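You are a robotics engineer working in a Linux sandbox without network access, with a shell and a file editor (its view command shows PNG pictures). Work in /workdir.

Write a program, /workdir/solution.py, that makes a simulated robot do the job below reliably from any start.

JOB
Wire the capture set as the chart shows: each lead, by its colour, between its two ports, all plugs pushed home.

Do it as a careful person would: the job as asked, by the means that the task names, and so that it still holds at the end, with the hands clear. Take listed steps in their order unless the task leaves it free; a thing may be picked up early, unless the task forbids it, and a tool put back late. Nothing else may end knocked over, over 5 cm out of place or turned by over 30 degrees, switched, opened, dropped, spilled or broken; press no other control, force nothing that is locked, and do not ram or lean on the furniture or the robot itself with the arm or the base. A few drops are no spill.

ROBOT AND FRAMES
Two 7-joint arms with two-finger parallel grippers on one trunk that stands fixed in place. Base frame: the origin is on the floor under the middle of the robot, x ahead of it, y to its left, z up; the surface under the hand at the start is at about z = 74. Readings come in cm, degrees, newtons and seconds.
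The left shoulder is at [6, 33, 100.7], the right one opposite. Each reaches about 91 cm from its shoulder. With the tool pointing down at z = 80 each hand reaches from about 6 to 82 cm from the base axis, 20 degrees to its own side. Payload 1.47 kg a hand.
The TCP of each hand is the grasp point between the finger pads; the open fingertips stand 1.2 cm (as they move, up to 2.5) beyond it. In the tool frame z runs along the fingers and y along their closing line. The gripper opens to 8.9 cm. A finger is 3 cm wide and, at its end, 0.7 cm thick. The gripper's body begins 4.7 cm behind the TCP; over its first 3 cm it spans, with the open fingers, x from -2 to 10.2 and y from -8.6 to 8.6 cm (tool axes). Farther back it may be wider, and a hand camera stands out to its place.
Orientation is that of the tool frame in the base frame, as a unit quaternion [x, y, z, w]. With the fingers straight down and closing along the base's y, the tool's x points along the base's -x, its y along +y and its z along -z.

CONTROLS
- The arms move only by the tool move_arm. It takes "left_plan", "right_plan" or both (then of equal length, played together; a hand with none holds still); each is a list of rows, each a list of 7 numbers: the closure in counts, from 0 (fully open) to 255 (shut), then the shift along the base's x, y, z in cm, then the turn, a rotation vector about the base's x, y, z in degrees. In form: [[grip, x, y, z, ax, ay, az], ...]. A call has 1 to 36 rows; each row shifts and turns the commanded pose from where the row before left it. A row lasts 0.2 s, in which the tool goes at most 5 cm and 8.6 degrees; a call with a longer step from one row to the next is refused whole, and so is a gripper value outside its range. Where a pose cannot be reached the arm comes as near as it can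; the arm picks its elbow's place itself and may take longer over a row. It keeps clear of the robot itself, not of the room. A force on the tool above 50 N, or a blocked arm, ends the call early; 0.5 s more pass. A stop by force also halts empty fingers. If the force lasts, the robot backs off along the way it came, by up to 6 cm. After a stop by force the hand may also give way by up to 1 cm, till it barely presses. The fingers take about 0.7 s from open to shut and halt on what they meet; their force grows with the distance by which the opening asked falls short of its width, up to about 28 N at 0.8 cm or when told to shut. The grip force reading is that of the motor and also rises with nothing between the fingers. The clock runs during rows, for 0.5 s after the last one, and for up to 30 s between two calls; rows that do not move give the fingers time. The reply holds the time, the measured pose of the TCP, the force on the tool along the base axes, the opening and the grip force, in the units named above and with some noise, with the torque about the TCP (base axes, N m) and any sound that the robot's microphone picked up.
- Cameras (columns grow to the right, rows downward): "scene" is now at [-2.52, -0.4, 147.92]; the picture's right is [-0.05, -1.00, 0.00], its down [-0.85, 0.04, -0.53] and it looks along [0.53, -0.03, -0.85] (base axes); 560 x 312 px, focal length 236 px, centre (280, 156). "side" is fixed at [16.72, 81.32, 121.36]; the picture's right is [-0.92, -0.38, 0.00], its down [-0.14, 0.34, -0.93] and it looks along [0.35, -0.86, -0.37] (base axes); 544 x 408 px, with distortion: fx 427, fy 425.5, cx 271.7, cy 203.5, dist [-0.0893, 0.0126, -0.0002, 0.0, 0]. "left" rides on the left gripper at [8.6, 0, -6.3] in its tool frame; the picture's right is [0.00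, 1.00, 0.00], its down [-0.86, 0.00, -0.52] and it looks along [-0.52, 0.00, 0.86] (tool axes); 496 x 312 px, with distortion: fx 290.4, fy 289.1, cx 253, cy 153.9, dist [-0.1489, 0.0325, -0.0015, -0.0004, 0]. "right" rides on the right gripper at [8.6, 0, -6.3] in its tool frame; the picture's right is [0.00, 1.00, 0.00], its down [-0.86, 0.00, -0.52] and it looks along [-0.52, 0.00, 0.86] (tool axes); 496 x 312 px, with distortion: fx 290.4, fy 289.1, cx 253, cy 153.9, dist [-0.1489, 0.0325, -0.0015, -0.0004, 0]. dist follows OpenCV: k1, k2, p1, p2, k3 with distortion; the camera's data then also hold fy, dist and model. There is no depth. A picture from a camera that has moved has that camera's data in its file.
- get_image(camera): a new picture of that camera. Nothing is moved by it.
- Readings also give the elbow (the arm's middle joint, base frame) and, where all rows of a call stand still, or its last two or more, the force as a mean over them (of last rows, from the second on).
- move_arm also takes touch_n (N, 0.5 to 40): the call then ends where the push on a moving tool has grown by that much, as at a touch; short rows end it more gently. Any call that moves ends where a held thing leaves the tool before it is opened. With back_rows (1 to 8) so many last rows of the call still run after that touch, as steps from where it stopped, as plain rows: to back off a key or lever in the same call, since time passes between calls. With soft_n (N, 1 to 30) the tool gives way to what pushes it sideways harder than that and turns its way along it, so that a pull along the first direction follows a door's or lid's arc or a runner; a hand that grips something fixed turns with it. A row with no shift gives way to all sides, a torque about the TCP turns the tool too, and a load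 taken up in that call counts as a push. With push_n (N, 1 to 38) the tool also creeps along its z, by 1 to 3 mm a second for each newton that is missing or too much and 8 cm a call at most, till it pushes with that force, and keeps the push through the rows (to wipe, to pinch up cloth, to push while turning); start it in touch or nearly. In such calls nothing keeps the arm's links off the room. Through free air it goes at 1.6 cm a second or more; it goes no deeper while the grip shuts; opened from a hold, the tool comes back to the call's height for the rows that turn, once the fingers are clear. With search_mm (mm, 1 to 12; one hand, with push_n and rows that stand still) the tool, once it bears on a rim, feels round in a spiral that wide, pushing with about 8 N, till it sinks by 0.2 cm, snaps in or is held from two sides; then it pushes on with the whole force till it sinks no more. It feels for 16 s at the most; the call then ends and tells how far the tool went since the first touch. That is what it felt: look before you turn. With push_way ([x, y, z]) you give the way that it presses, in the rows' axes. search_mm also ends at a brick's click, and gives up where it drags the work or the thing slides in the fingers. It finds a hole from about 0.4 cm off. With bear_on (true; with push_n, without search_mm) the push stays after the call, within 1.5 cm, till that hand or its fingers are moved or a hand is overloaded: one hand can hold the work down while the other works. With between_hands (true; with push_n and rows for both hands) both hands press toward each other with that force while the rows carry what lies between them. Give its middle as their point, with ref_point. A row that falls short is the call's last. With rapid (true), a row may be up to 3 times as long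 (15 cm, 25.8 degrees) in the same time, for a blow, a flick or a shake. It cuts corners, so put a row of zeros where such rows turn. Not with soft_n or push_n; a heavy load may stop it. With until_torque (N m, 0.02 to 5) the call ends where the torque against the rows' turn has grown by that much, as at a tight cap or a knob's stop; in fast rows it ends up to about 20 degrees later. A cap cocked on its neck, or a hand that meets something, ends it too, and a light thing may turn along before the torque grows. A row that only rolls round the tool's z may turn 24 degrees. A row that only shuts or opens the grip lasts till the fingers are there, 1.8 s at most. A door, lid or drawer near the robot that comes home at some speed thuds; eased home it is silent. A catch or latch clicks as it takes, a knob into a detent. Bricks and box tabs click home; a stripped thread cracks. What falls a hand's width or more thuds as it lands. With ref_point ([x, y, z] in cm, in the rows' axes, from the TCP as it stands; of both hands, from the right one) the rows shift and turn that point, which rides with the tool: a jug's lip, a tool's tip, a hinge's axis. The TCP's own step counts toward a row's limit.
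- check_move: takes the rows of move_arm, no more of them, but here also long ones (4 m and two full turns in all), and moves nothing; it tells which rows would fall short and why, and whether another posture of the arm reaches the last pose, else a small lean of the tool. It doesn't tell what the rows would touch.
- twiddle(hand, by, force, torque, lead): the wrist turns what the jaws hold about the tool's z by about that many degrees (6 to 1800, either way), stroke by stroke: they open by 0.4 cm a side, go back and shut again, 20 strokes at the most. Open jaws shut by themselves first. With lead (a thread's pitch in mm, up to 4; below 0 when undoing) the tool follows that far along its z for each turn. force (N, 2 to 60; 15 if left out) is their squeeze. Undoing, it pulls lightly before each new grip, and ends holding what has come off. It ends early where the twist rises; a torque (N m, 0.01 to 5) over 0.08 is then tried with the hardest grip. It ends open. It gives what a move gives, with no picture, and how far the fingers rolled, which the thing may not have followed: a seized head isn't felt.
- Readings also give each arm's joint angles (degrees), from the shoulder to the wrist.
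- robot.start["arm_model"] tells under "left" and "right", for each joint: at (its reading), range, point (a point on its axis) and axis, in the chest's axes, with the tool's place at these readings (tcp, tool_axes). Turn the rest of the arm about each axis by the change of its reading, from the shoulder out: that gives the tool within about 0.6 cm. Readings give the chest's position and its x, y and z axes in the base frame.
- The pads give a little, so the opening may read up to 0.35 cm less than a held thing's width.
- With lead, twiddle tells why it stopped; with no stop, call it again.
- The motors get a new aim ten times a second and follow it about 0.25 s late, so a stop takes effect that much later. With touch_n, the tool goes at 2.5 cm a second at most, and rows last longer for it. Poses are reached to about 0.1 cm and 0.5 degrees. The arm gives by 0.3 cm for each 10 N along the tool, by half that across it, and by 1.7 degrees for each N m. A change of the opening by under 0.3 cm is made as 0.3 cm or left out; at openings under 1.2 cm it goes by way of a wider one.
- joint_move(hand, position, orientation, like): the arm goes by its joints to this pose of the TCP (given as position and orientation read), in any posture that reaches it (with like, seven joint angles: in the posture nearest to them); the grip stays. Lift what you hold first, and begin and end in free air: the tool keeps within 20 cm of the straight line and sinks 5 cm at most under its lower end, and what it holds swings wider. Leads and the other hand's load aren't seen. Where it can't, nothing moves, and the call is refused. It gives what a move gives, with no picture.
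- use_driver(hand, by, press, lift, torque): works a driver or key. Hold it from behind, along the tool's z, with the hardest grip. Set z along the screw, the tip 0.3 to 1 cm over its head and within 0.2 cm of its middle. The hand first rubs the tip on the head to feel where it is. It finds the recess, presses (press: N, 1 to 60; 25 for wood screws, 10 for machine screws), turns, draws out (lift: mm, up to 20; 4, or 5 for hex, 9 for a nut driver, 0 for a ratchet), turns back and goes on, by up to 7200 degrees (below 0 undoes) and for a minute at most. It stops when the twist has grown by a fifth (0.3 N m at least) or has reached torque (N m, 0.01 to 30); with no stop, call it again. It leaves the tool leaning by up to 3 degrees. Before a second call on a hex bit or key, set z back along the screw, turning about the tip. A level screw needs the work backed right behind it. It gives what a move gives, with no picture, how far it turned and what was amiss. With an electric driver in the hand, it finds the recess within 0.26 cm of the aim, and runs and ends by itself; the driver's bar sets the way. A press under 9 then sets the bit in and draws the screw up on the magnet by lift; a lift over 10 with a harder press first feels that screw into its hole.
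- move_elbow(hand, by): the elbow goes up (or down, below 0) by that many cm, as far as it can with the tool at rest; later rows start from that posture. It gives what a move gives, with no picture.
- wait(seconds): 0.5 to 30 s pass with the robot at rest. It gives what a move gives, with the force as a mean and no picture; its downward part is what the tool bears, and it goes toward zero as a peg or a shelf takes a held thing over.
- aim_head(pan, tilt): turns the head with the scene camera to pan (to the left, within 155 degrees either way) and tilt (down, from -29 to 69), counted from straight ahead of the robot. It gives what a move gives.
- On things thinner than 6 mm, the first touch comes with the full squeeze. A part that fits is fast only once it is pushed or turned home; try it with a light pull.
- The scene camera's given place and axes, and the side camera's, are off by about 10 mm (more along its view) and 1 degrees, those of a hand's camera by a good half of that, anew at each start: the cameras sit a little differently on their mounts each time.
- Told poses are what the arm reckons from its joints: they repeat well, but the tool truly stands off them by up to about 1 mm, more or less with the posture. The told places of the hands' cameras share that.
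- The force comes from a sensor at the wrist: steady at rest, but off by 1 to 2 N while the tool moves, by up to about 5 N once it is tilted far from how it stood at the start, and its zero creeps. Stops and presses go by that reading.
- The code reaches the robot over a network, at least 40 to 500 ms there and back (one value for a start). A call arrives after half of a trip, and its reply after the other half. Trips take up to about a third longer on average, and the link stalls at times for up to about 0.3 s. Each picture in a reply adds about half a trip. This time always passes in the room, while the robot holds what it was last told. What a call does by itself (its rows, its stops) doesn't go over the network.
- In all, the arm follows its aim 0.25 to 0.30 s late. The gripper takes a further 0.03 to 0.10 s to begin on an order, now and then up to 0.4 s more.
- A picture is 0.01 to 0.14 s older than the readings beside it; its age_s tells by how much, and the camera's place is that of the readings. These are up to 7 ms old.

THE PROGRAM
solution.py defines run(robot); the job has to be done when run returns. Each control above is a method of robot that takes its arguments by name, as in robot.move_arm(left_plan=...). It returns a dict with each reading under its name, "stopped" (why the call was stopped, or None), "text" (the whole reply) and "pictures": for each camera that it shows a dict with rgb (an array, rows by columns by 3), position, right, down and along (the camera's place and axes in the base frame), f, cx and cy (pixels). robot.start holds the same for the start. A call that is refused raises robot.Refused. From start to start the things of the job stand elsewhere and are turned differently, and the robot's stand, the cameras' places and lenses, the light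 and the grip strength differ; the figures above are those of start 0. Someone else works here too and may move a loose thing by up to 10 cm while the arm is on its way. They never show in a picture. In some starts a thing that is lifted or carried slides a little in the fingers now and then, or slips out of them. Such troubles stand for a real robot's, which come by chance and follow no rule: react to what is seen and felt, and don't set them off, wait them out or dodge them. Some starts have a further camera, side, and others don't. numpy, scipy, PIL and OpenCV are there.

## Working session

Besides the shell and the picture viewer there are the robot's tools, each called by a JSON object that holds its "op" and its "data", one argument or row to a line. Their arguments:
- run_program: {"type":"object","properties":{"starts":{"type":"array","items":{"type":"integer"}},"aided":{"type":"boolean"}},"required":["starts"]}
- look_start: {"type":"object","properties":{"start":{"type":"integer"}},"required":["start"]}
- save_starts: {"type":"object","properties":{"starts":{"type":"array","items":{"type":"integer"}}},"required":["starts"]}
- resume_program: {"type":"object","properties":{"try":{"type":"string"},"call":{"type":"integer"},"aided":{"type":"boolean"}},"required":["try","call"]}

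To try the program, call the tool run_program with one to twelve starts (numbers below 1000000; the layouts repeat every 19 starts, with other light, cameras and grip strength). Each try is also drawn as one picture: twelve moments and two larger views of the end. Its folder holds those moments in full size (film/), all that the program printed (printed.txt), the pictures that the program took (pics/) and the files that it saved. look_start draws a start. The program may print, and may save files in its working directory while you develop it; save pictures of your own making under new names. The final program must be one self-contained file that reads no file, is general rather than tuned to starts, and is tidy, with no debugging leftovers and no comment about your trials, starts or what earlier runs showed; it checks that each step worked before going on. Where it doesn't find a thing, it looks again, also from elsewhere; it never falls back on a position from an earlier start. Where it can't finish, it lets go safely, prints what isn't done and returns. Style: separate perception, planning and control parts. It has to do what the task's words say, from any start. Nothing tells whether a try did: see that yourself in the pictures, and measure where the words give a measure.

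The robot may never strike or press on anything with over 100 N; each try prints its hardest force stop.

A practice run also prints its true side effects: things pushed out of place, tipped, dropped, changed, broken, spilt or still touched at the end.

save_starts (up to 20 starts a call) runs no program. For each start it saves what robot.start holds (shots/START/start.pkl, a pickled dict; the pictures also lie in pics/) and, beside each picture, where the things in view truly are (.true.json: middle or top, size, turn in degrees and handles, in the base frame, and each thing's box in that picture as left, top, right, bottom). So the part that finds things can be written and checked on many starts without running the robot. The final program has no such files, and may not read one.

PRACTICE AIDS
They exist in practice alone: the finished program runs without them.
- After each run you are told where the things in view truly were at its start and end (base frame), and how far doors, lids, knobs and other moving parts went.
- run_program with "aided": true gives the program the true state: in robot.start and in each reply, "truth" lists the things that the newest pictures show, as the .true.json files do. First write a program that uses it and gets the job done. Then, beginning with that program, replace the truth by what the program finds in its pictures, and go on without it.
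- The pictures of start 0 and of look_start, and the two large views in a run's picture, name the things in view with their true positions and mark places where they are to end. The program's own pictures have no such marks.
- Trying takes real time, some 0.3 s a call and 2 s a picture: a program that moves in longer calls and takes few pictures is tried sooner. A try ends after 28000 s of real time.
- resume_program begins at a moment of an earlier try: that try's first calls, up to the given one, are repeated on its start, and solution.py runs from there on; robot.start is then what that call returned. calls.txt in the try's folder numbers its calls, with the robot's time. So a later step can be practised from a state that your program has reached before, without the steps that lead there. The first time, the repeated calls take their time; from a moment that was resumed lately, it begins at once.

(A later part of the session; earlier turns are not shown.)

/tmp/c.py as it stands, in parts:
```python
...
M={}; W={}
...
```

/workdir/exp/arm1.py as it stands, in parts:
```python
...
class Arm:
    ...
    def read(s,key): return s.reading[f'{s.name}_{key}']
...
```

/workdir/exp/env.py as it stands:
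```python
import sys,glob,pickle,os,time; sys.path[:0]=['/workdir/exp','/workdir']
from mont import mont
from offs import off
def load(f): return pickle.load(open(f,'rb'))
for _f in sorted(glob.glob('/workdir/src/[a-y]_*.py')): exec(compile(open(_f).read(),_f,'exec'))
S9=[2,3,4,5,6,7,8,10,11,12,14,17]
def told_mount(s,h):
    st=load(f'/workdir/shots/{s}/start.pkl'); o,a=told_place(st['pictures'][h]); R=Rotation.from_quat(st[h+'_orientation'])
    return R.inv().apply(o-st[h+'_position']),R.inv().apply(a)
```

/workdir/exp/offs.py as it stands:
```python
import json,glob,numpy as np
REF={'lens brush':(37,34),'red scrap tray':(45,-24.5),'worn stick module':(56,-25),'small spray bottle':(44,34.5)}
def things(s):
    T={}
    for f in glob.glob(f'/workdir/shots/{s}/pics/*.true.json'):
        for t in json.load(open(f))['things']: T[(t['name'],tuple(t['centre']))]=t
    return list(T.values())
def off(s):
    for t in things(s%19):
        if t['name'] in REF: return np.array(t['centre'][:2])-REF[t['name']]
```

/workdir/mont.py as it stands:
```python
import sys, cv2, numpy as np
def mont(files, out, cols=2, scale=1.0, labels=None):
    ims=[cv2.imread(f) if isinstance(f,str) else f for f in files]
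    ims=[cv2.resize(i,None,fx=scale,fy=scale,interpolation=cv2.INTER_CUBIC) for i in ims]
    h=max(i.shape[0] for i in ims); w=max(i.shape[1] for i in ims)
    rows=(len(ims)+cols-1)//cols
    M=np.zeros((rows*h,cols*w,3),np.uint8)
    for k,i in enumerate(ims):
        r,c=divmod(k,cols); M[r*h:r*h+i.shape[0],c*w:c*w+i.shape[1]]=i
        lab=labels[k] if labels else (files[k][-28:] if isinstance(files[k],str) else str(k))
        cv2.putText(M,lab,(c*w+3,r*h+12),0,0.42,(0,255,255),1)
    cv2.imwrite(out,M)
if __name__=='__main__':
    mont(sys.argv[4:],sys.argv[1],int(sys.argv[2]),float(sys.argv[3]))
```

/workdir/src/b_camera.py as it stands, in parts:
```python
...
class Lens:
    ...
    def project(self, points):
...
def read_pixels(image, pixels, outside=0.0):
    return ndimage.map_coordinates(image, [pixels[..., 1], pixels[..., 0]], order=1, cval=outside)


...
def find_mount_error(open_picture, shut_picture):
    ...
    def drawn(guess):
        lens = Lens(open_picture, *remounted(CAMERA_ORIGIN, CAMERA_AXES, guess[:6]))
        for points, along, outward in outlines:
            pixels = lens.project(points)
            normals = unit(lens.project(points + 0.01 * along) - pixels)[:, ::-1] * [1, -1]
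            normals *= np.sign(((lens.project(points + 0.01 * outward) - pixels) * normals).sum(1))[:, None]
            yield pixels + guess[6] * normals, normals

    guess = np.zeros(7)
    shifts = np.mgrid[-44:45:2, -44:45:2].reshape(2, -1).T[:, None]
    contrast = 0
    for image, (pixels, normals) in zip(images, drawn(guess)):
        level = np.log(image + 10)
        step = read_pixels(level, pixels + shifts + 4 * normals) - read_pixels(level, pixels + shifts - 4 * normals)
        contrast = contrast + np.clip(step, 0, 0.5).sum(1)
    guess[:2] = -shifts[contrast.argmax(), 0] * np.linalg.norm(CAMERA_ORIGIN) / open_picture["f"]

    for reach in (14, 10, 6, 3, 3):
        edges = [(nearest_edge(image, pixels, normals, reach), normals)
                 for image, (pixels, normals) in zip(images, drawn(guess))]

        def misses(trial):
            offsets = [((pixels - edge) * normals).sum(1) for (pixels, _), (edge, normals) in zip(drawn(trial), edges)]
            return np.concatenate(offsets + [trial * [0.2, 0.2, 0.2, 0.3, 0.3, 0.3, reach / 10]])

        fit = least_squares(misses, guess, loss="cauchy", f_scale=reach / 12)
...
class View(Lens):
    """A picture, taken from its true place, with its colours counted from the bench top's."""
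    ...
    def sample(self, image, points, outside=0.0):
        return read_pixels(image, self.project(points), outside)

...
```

View /workdir/v/a.png

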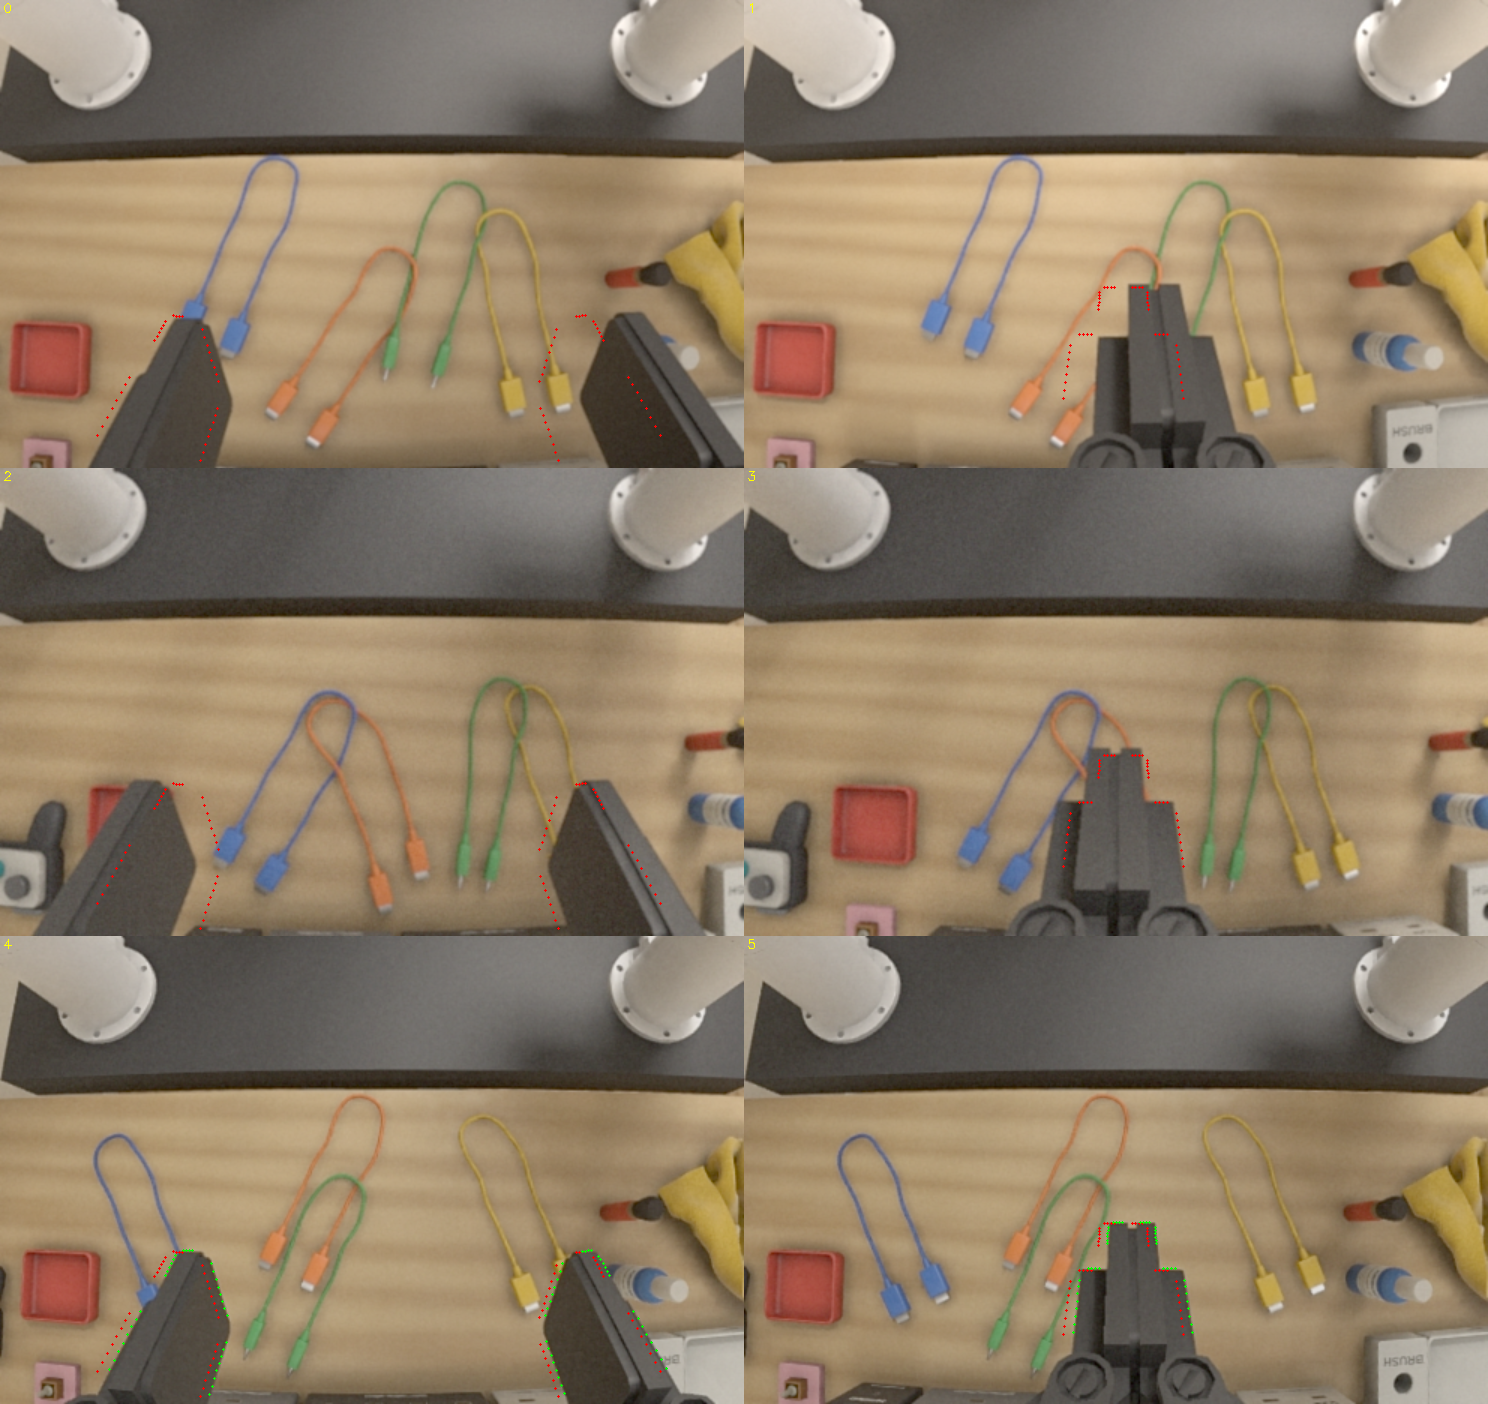

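```bash
cd /workdir; python3 - <<'E'
import re
s=open('src/b_camera.py').read()
old=s[s.index("    guess = np.zeros(7)\n"):s.index("    for reach in (14")]
new='''    shifts = np.mgrid[-50:51:2, -50:51:2].reshape(2, -1).T[:, None]

    def best_shift(depth):
        contrast = 0
        for image, (pixels, normals) in zip(images, drawn(np.array([0, 0, depth, 0, 0, 0, 0]))):
            outer, inner = (np.log(10 + read_pixels(image, pixels + shifts + k * normals)) for k in (3, -3))
            contrast = contrast + np.clip(outer - inner, 0, 0.5).sum(1)
        sideways = -shifts[contrast.argmax(), 0] * (np.linalg.norm(CAMERA_ORIGIN) - depth) / open_picture["f"]
        return contrast.max(), [*sideways, depth, 0, 0, 0, 0]

    guess = np.array(max(best_shift(depth) for depth in np.arange(-1.5, 1.6, 0.25))[1])
'''
s=s.replace(old,new).replace("for reach in (14, 10, 6, 3, 3)","for reach in (10, 8, 6, 3, 3)")
open('src/b_camera.py','w').write(s)
E
cat >> /tmp/c.py <<'E'
A=np.array(list(M.values())); print(A.mean(0).round(2),A.std(0).round(2),np.abs(A).max(0).round(2))
for s in range(19):
    print([np.round(told_mount(s,h)[0],2).tolist() for h in ('left','right')],end=' ')
E
time python3 /tmp/c.py
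```

```text
2 l [[0.17000000178813934, 0.3700000047683716, 4.840000152587891], [0.1599999964237213, 0.3700000047683716, 4.800000190734863], [0.17000000178813934, 0.3700000047683716, 4.829999923706055], [0.1599999964237213, 0.3700000047683716, 4.860000133514404]]
2 r [[0.2199999988079071, 0.4099999964237213, 4.710000038146973], [0.2199999988079071, 0.4000000059604645, 4.630000114440918], [0.2199999988079071, 0.4000000059604645, 4.78000020980835], [0.2199999988079071, 0.4000000059604645, 4.71999979019165]]
3 l [[0.23000000417232513, 0.3499999940395355, 4.510000228881836], [0.2199999988079071, 0.3400000035762787, 4.619999885559082], [0.23000000417232513, 0.3400000035762787, 4.659999847412109], [0.23000000417232513, 0.3499999940395355, 4.619999885559082]]
3 r [[0.20999999344348907, 0.3499999940395355, 4.519999980926514], [0.20000000298023224, 0.3499999940395355, 4.510000228881836], [0.20999999344348907, 0.3499999940395355, 4.650000095367432], [0.20999999344348907, 0.3499999940395355, 4.53000020980835]]
4 l [[0.23999999463558197, 0.38999998569488525, 4.699999809265137], [0.23999999463558197, 0.3799999952316284, 4.730000019073486], [0.23999999463558197, 0.38999998569488525, 4.690000057220459], [0.23999999463558197, 0.38999998569488525, 4.760000228881836]]
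4 r [[0.20000000298023224, 0.3700000047683716, 4.610000133514404], [0.20000000298023224, 0.3700000047683716, 4.579999923706055], [0.20000000298023224, 0.3700000047683716, 4.639999866485596], [0.20000000298023224, 0.3700000047683716, 4.639999866485596]]
5 l [[0.25, 0.4300000071525574, 4.619999885559082], [0.25, 0.4300000071525574, 4.599999904632568], [0.25, 0.4399999976158142, 4.699999809265137], [0.25999999046325684, 0.4399999976158142, 4.630000114440918]]
5 r [[0.27000001072883606, 0.4300000071525574, 4.630000114440918], [0.27000001072883606, 0.4300000071525574, 4.53000020980835], [0.27000001072883606, 0.4300000071525574, 4.610000133514404], [0.27000001072883606, 0.4300000071525574, 4.579999923706055]]Traceback (most recent call last):
  File "/tmp/c.py", line 15, in <module>
    import matplotlib; matplotlib.use('Agg'); import matplotlib.pyplot as plt
    ^^^^^^^^^^^^^^^^^
ModuleNotFoundError: No module named 'matplotlib'

real	0m8.579s
user	0m7.775s
sys	0m0.980s
```

View /workdir/v/a.png

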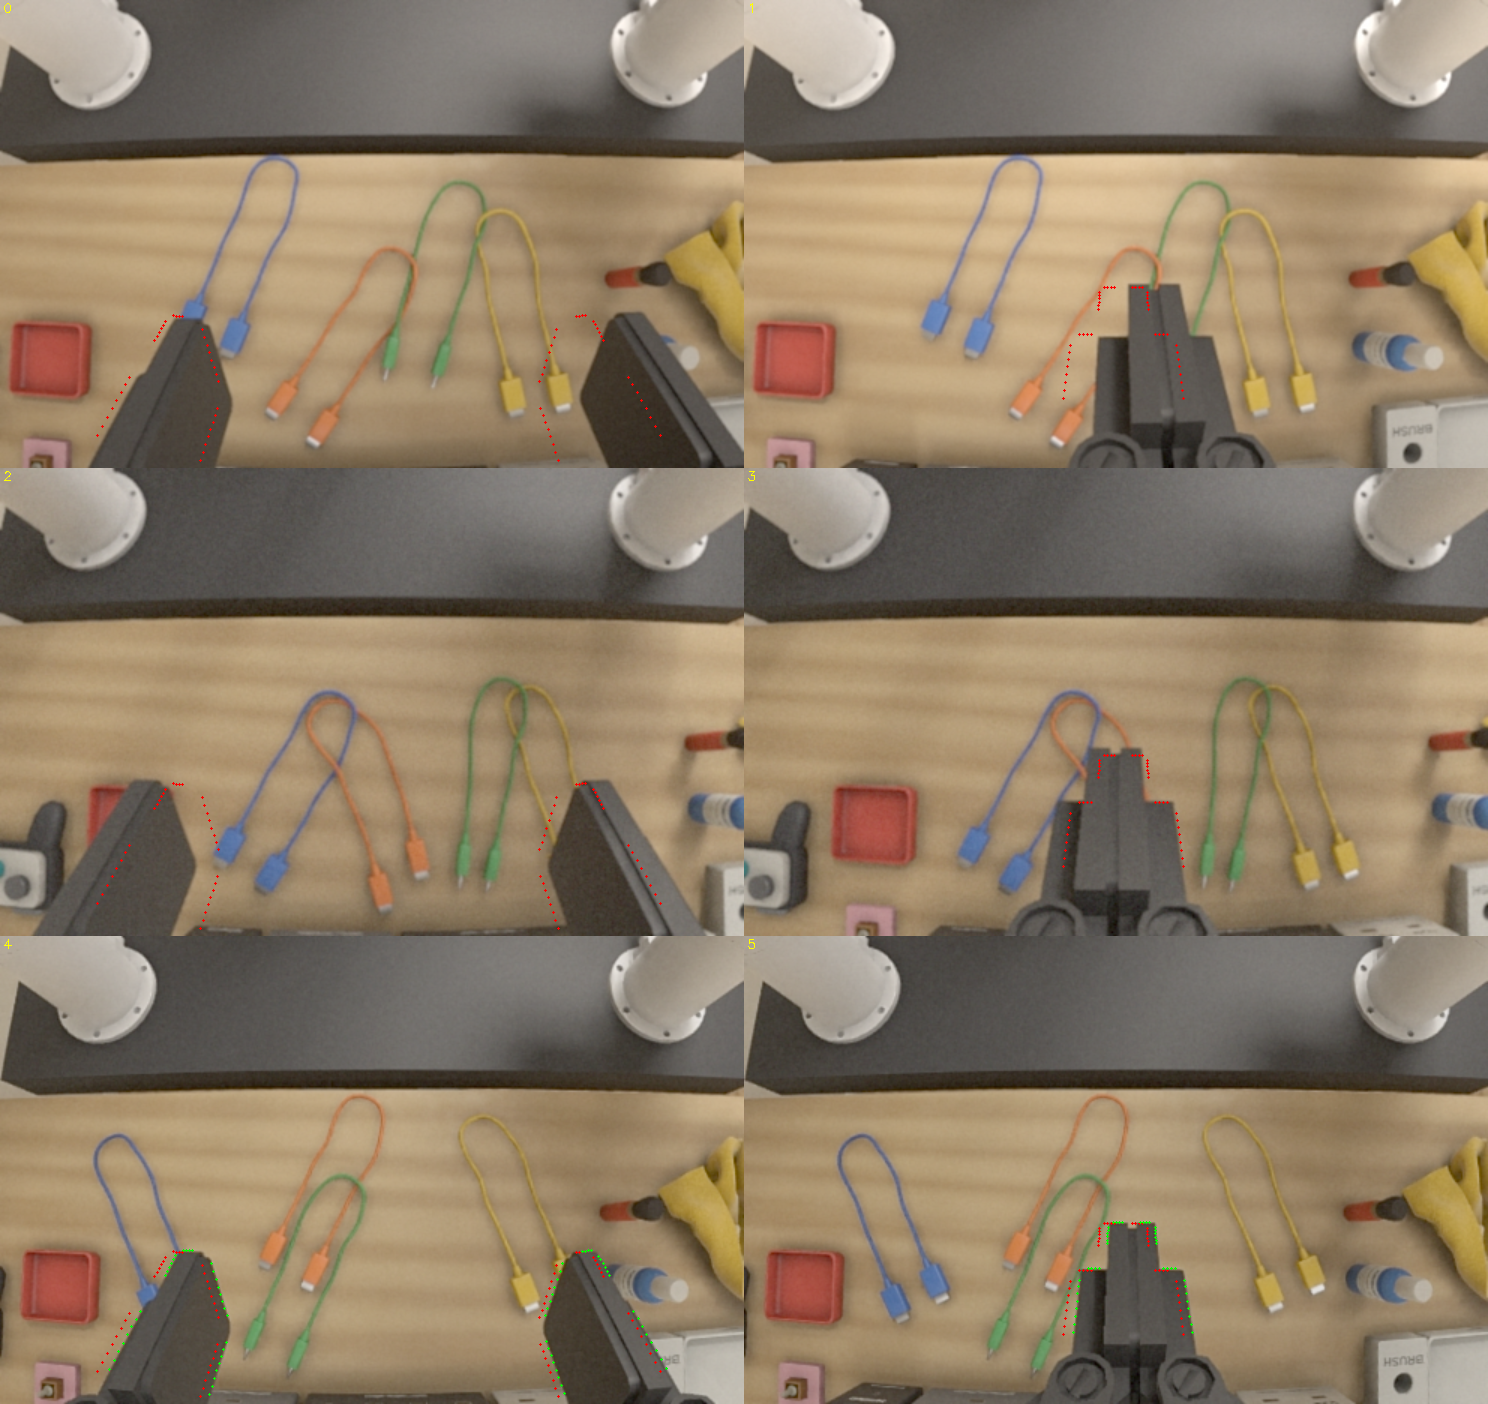

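```bash
cd /workdir; cat > /tmp/c.py <<'E'
exec(open('/workdir/exp/env.py').read())
M,W=load('exp/mounts.pkl')
A=np.array(list(M.values())); print(A.mean(0).round(2),A.std(0).round(2),np.abs(A).max(0).round(2))
T=np.array([told_mount(s,h)[0] for s in range(19) for h in ('left','right')]); print(T.mean(0),T.std(0))
im=np.full((800,1500,3),255,np.uint8)
def P(t): return (int(400+t[0]*250),int(400-t[1]*250))
def Q(h,l): return (int(800+(h+60)*1.9),int(300-l*200))
for g in np.arange(-1.5,1.6,.5):
    cv2.line(im,P((g,-2)),P((g,2)),(200,200,200)); cv2.line(im,P((-1.6,g)),P((1.6,g)),(200,200,200)); cv2.line(im,Q(-60,g),Q(300,g),(200,200,200))
for g in range(-60,301,30): cv2.line(im,Q(g,-2),Q(g,2),(200,200,200)); cv2.putText(im,str(g),Q(g,-2.2),0,.4,(0,0,0))
for s in S9:
    ox,oy=off(s)
    for h in 'lr':
        v=View(load(f'runs/009_start{s}/{h}sur1.pkl'),M[s,h],W[s,h])
        x,y=np.meshgrid(np.arange(17,56,.2)+ox,np.arange(-30,42,.2)+oy); uv=v.project(np.dstack([x,y,x*0+74])).reshape(-1,2); uv=uv[(uv>0).all(1)&(uv<[495,311]).all(1)].round().astype(int)
        t=v.tint[uv[:,1],uv[:,0]]; c=v.rgb[uv[:,1],uv[:,0]]; l=np.log(c.max(1)+6.); l-=np.median(l); k=np.nonzero(np.hypot(*t.T)>.05)[0][::3]
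        col=np.clip(c/np.median(c.max(1))*.7,0,1)*255
        hue=(np.degrees(np.arctan2(t[:,1],t[:,0]))+60)%360-60
        for i in k:
            cv2.circle(im,P(t[i]),0,col[i][::-1].tolist())
            if np.hypot(*t[i])>.2: cv2.circle(im,Q(hue[i],l[i]),0,col[i][::-1].tolist())
cv2.imwrite('v/a.png',im)
E
python3 /tmp/c.py
```

```text
[-0.05  0.09  0.21  0.25  0.17 -0.06] [0.39 0.26 0.61 0.34 0.37 0.34] [0.76 0.61 1.28 0.99 0.94 0.68]
[ 8.62583657e+00  3.74932711e-03 -6.34712017e+00] [0.02230494 0.02397866 0.0228568 ]
```

View /workdir/v/a.png

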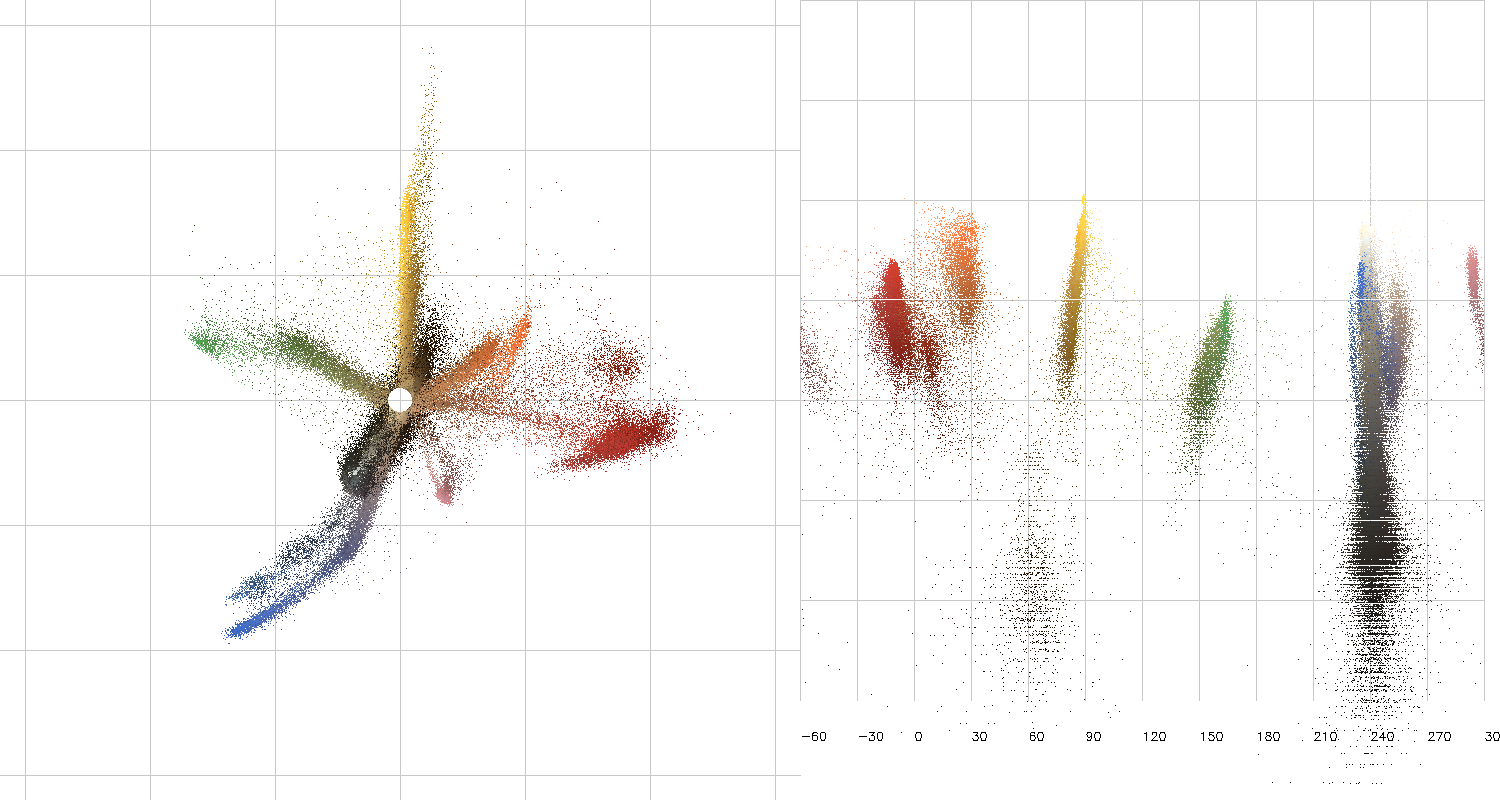

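```bash
cd /workdir; cat > /tmp/e.py <<'E'
exec(open('/workdir/exp/env.py').read())
M,W=load('exp/mounts.pkl')
LEAD_TINTS={"orange":(13,52,0.2,0.5),"yellow":(72,110,0.24,0.75),"green":(125,190,0.22,0.8),"blue":(222,265,0.5,1.05)}
def fuse(a,b):
    brighter=cv2.blur(a['rgb'].max(2),(3,3))>cv2.blur(b['rgb'].max(2),(3,3))
    return {**a,'rgb':np.where(brighter[...,None],a['rgb'],b['rgb'])}
def shares(v):
    r=np.linalg.norm(v.tint,axis=2); hue=np.degrees(np.arctan2(v.tint[...,1],v.tint[...,0]))%360
    lit=v.rgb.max(2)>0.4*np.percentile(v.rgb.max(2),70)
    red=ndimage.binary_dilation(v.tint[...,0]>0.68,iterations=3)
    return {c:np.clip(r/full,0,1)*((hue>lo)&(hue<hi)&(r>least)&lit&~red) for c,(lo,hi,least,full) in LEAD_TINTS.items()}
COL={'orange':(0,110,255),'yellow':(0,255,255),'green':(0,255,0),'blue':(255,120,0)}
ims=[]
for s in S9:
    ox,oy=off(s); h='r'
    v=View(fuse(load(f'runs/009_start{s}/{h}sur0.pkl'),load(f'runs/009_start{s}/{h}sur1.pkl')),M[s,h],W[s,h])
    y,x=np.meshgrid(np.arange(40,-42,-.165)+oy,np.arange(58,14,-.165)+ox); G=np.dstack([x,y,x*0+74.3])
    im=0
    for c,sh in shares(v).items(): im=im+v.sample(sh,G)[...,None]*COL[c]
    nonwood=v.sample(np.linalg.norm(v.tint,axis=2),G)>0.15
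    im=np.where((im.sum(2)==0)[...,None],nonwood[...,None]*60,im)
    ims.append(np.clip(im,0,255).astype(np.uint8))
mont(ims,'v/a.png',3,labels=[str(s) for s in S9])
E
python3 /tmp/e.py; python3 - <<'E'
import json,sys
sys.path[:0]=['/workdir/exp']
from offs import off
for s in range(19):
    ox,oy=off(s); T=json.load(open(f'/workdir/shots/{s}/pics/000_scene.true.json'))['things']
    print(s,[(t['name'][:2],round(min(c[0] for c in t['corners'])-ox,1),round(min(c[2] for c in t['corners']),1),t['top_z']) for t in T if 'lead' in t['name']])
E
```

```text
0 [('or', np.float64(29.2), 74.2, 74.6), ('bl', np.float64(24.9), 74.2, 74.6), ('ye', np.float64(26.6), 74.2, 74.6), ('gr', np.float64(38.6), 74.2, 75.1)]
1 [('or', np.float64(27.5), 74.2, 74.6), ('bl', np.float64(27.1), 74.2, 74.6), ('ye', np.float64(28.4), 74.2, 74.6), ('gr', np.float64(28.4), 74.2, 74.6)]
2 [('or', np.float64(24.4), 74.2, 74.6), ('bl', np.float64(28.5), 74.2, 74.6), ('ye', np.float64(26.6), 74.2, 74.6), ('gr', np.float64(33.0), 74.5, 74.6)]
3 [('or', np.float64(31.3), 74.2, 74.6), ('bl', np.float64(33.0), 74.2, 74.6), ('ye', np.float64(30.0), 74.2, 74.6), ('gr', np.float64(26.3), 74.2, 74.6)]
4 [('or', np.float64(30.4), 74.2, 74.6), ('bl', np.float64(34.1), 74.2, 74.6), ('ye', np.float64(22.1), 74.2, 74.6), ('gr', np.float64(34.5), 74.2, 75.5)]
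5 [('or', np.float64(28.7), 74.2, 74.6), ('bl', np.float64(28.2), 74.2, 74.6), ('ye', np.float64(28.8), 74.2, 74.6), ('gr', np.float64(32.4), 74.2, 74.6)]
6 [('or', np.float64(25.7), 74.5, 75.2), ('bl', np.float64(28.9), 74.2, 74.9), ('ye', np.float64(28.8), 74.2, 74.6), ('gr', np.float64(31.2), 74.2, 74.6)]
7 [('or', np.float64(32.0), 74.2, 74.6), ('bl', np.float64(30.6), 74.2, 74.6), ('ye', np.float64(21.1), 74.2, 74.6), ('gr', np.float64(31.7), 74.5, 75.7)]
8 [('or', np.float64(33.5), 74.5, 74.6), ('bl', np.float64(24.0), 74.2, 74.6), ('ye', np.float64(30.2), 74.6, 75.1), ('gr', np.float64(26.7), 74.2, 74.7)]
9 [('or', np.float64(34.0), 74.2, 74.6), ('bl', np.float64(31.5), 74.2, 74.6), ('ye', np.float64(31.6), 74.2, 74.6), ('gr', np.float64(29.6), 74.2, 74.6)]
10 [('or', np.float64(21.9), 74.2, 74.6), ('bl', np.float64(25.2), 74.2, 74.6), ('ye', np.float64(30.5), 74.2, 74.6), ('gr', np.float64(34.9), 74.5, 75.0)]
11 [('or', np.float64(25.3), 74.2, 74.6), ('bl', np.float64(31.1), 74.2, 74.6), ('ye', np.float64(22.4), 74.2, 74.6), ('gr', np.float64(45.7), 74.2, 75.6)]
12 [('or', np.float64(32.5), 74.2, 74.6), ('bl', np.float64(31.6), 74.5, 74.6), ('ye', np.float64(31.2), 74.2, 74.6), ('gr', np.float64(30.3), 74.3, 74.7)]
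13 [('or', np.float64(26.8), 74.2, 74.7), ('bl', np.float64(34.0), 74.2, 74.6), ('ye', np.float64(27.4), 74.2, 74.6), ('gr', np.float64(34.9), 74.3, 74.6)]
14 [('or', np.float64(29.3), 74.2, 74.7), ('bl', np.float64(30.5), 74.2, 74.6), ('ye', np.float64(29.0), 74.2, 74.6), ('gr', np.float64(36.1), 74.6, 76.5)]
15 [('or', np.float64(29.6), 74.2, 74.7), ('bl', np.float64(31.9), 74.2, 74.6), ('ye', np.float64(29.5), 74.2, 74.6), ('gr', np.float64(34.2), 74.2, 75.8)]
16 [('or', np.float64(34.3), 74.2, 74.6), ('bl', np.float64(32.1), 74.2, 74.6), ('ye', np.float64(35.4), 74.6, 75.7), ('gr', np.float64(27.5), 74.2, 74.6)]
17 [('or', np.float64(24.2), 74.2, 74.6), ('bl', np.float64(23.3), 74.2, 74.6), ('ye', np.float64(28.8), 74.2, 74.6), ('gr', np.float64(34.3), 74.2, 74.6)]
18 [('or', np.float64(33.4), 74.5, 75.6), ('bl', np.float64(22.8), 74.2, 74.6), ('ye', np.float64(28.6), 74.3, 74.6), ('gr', np.float64(27.1), 74.2, 74.8)]
```

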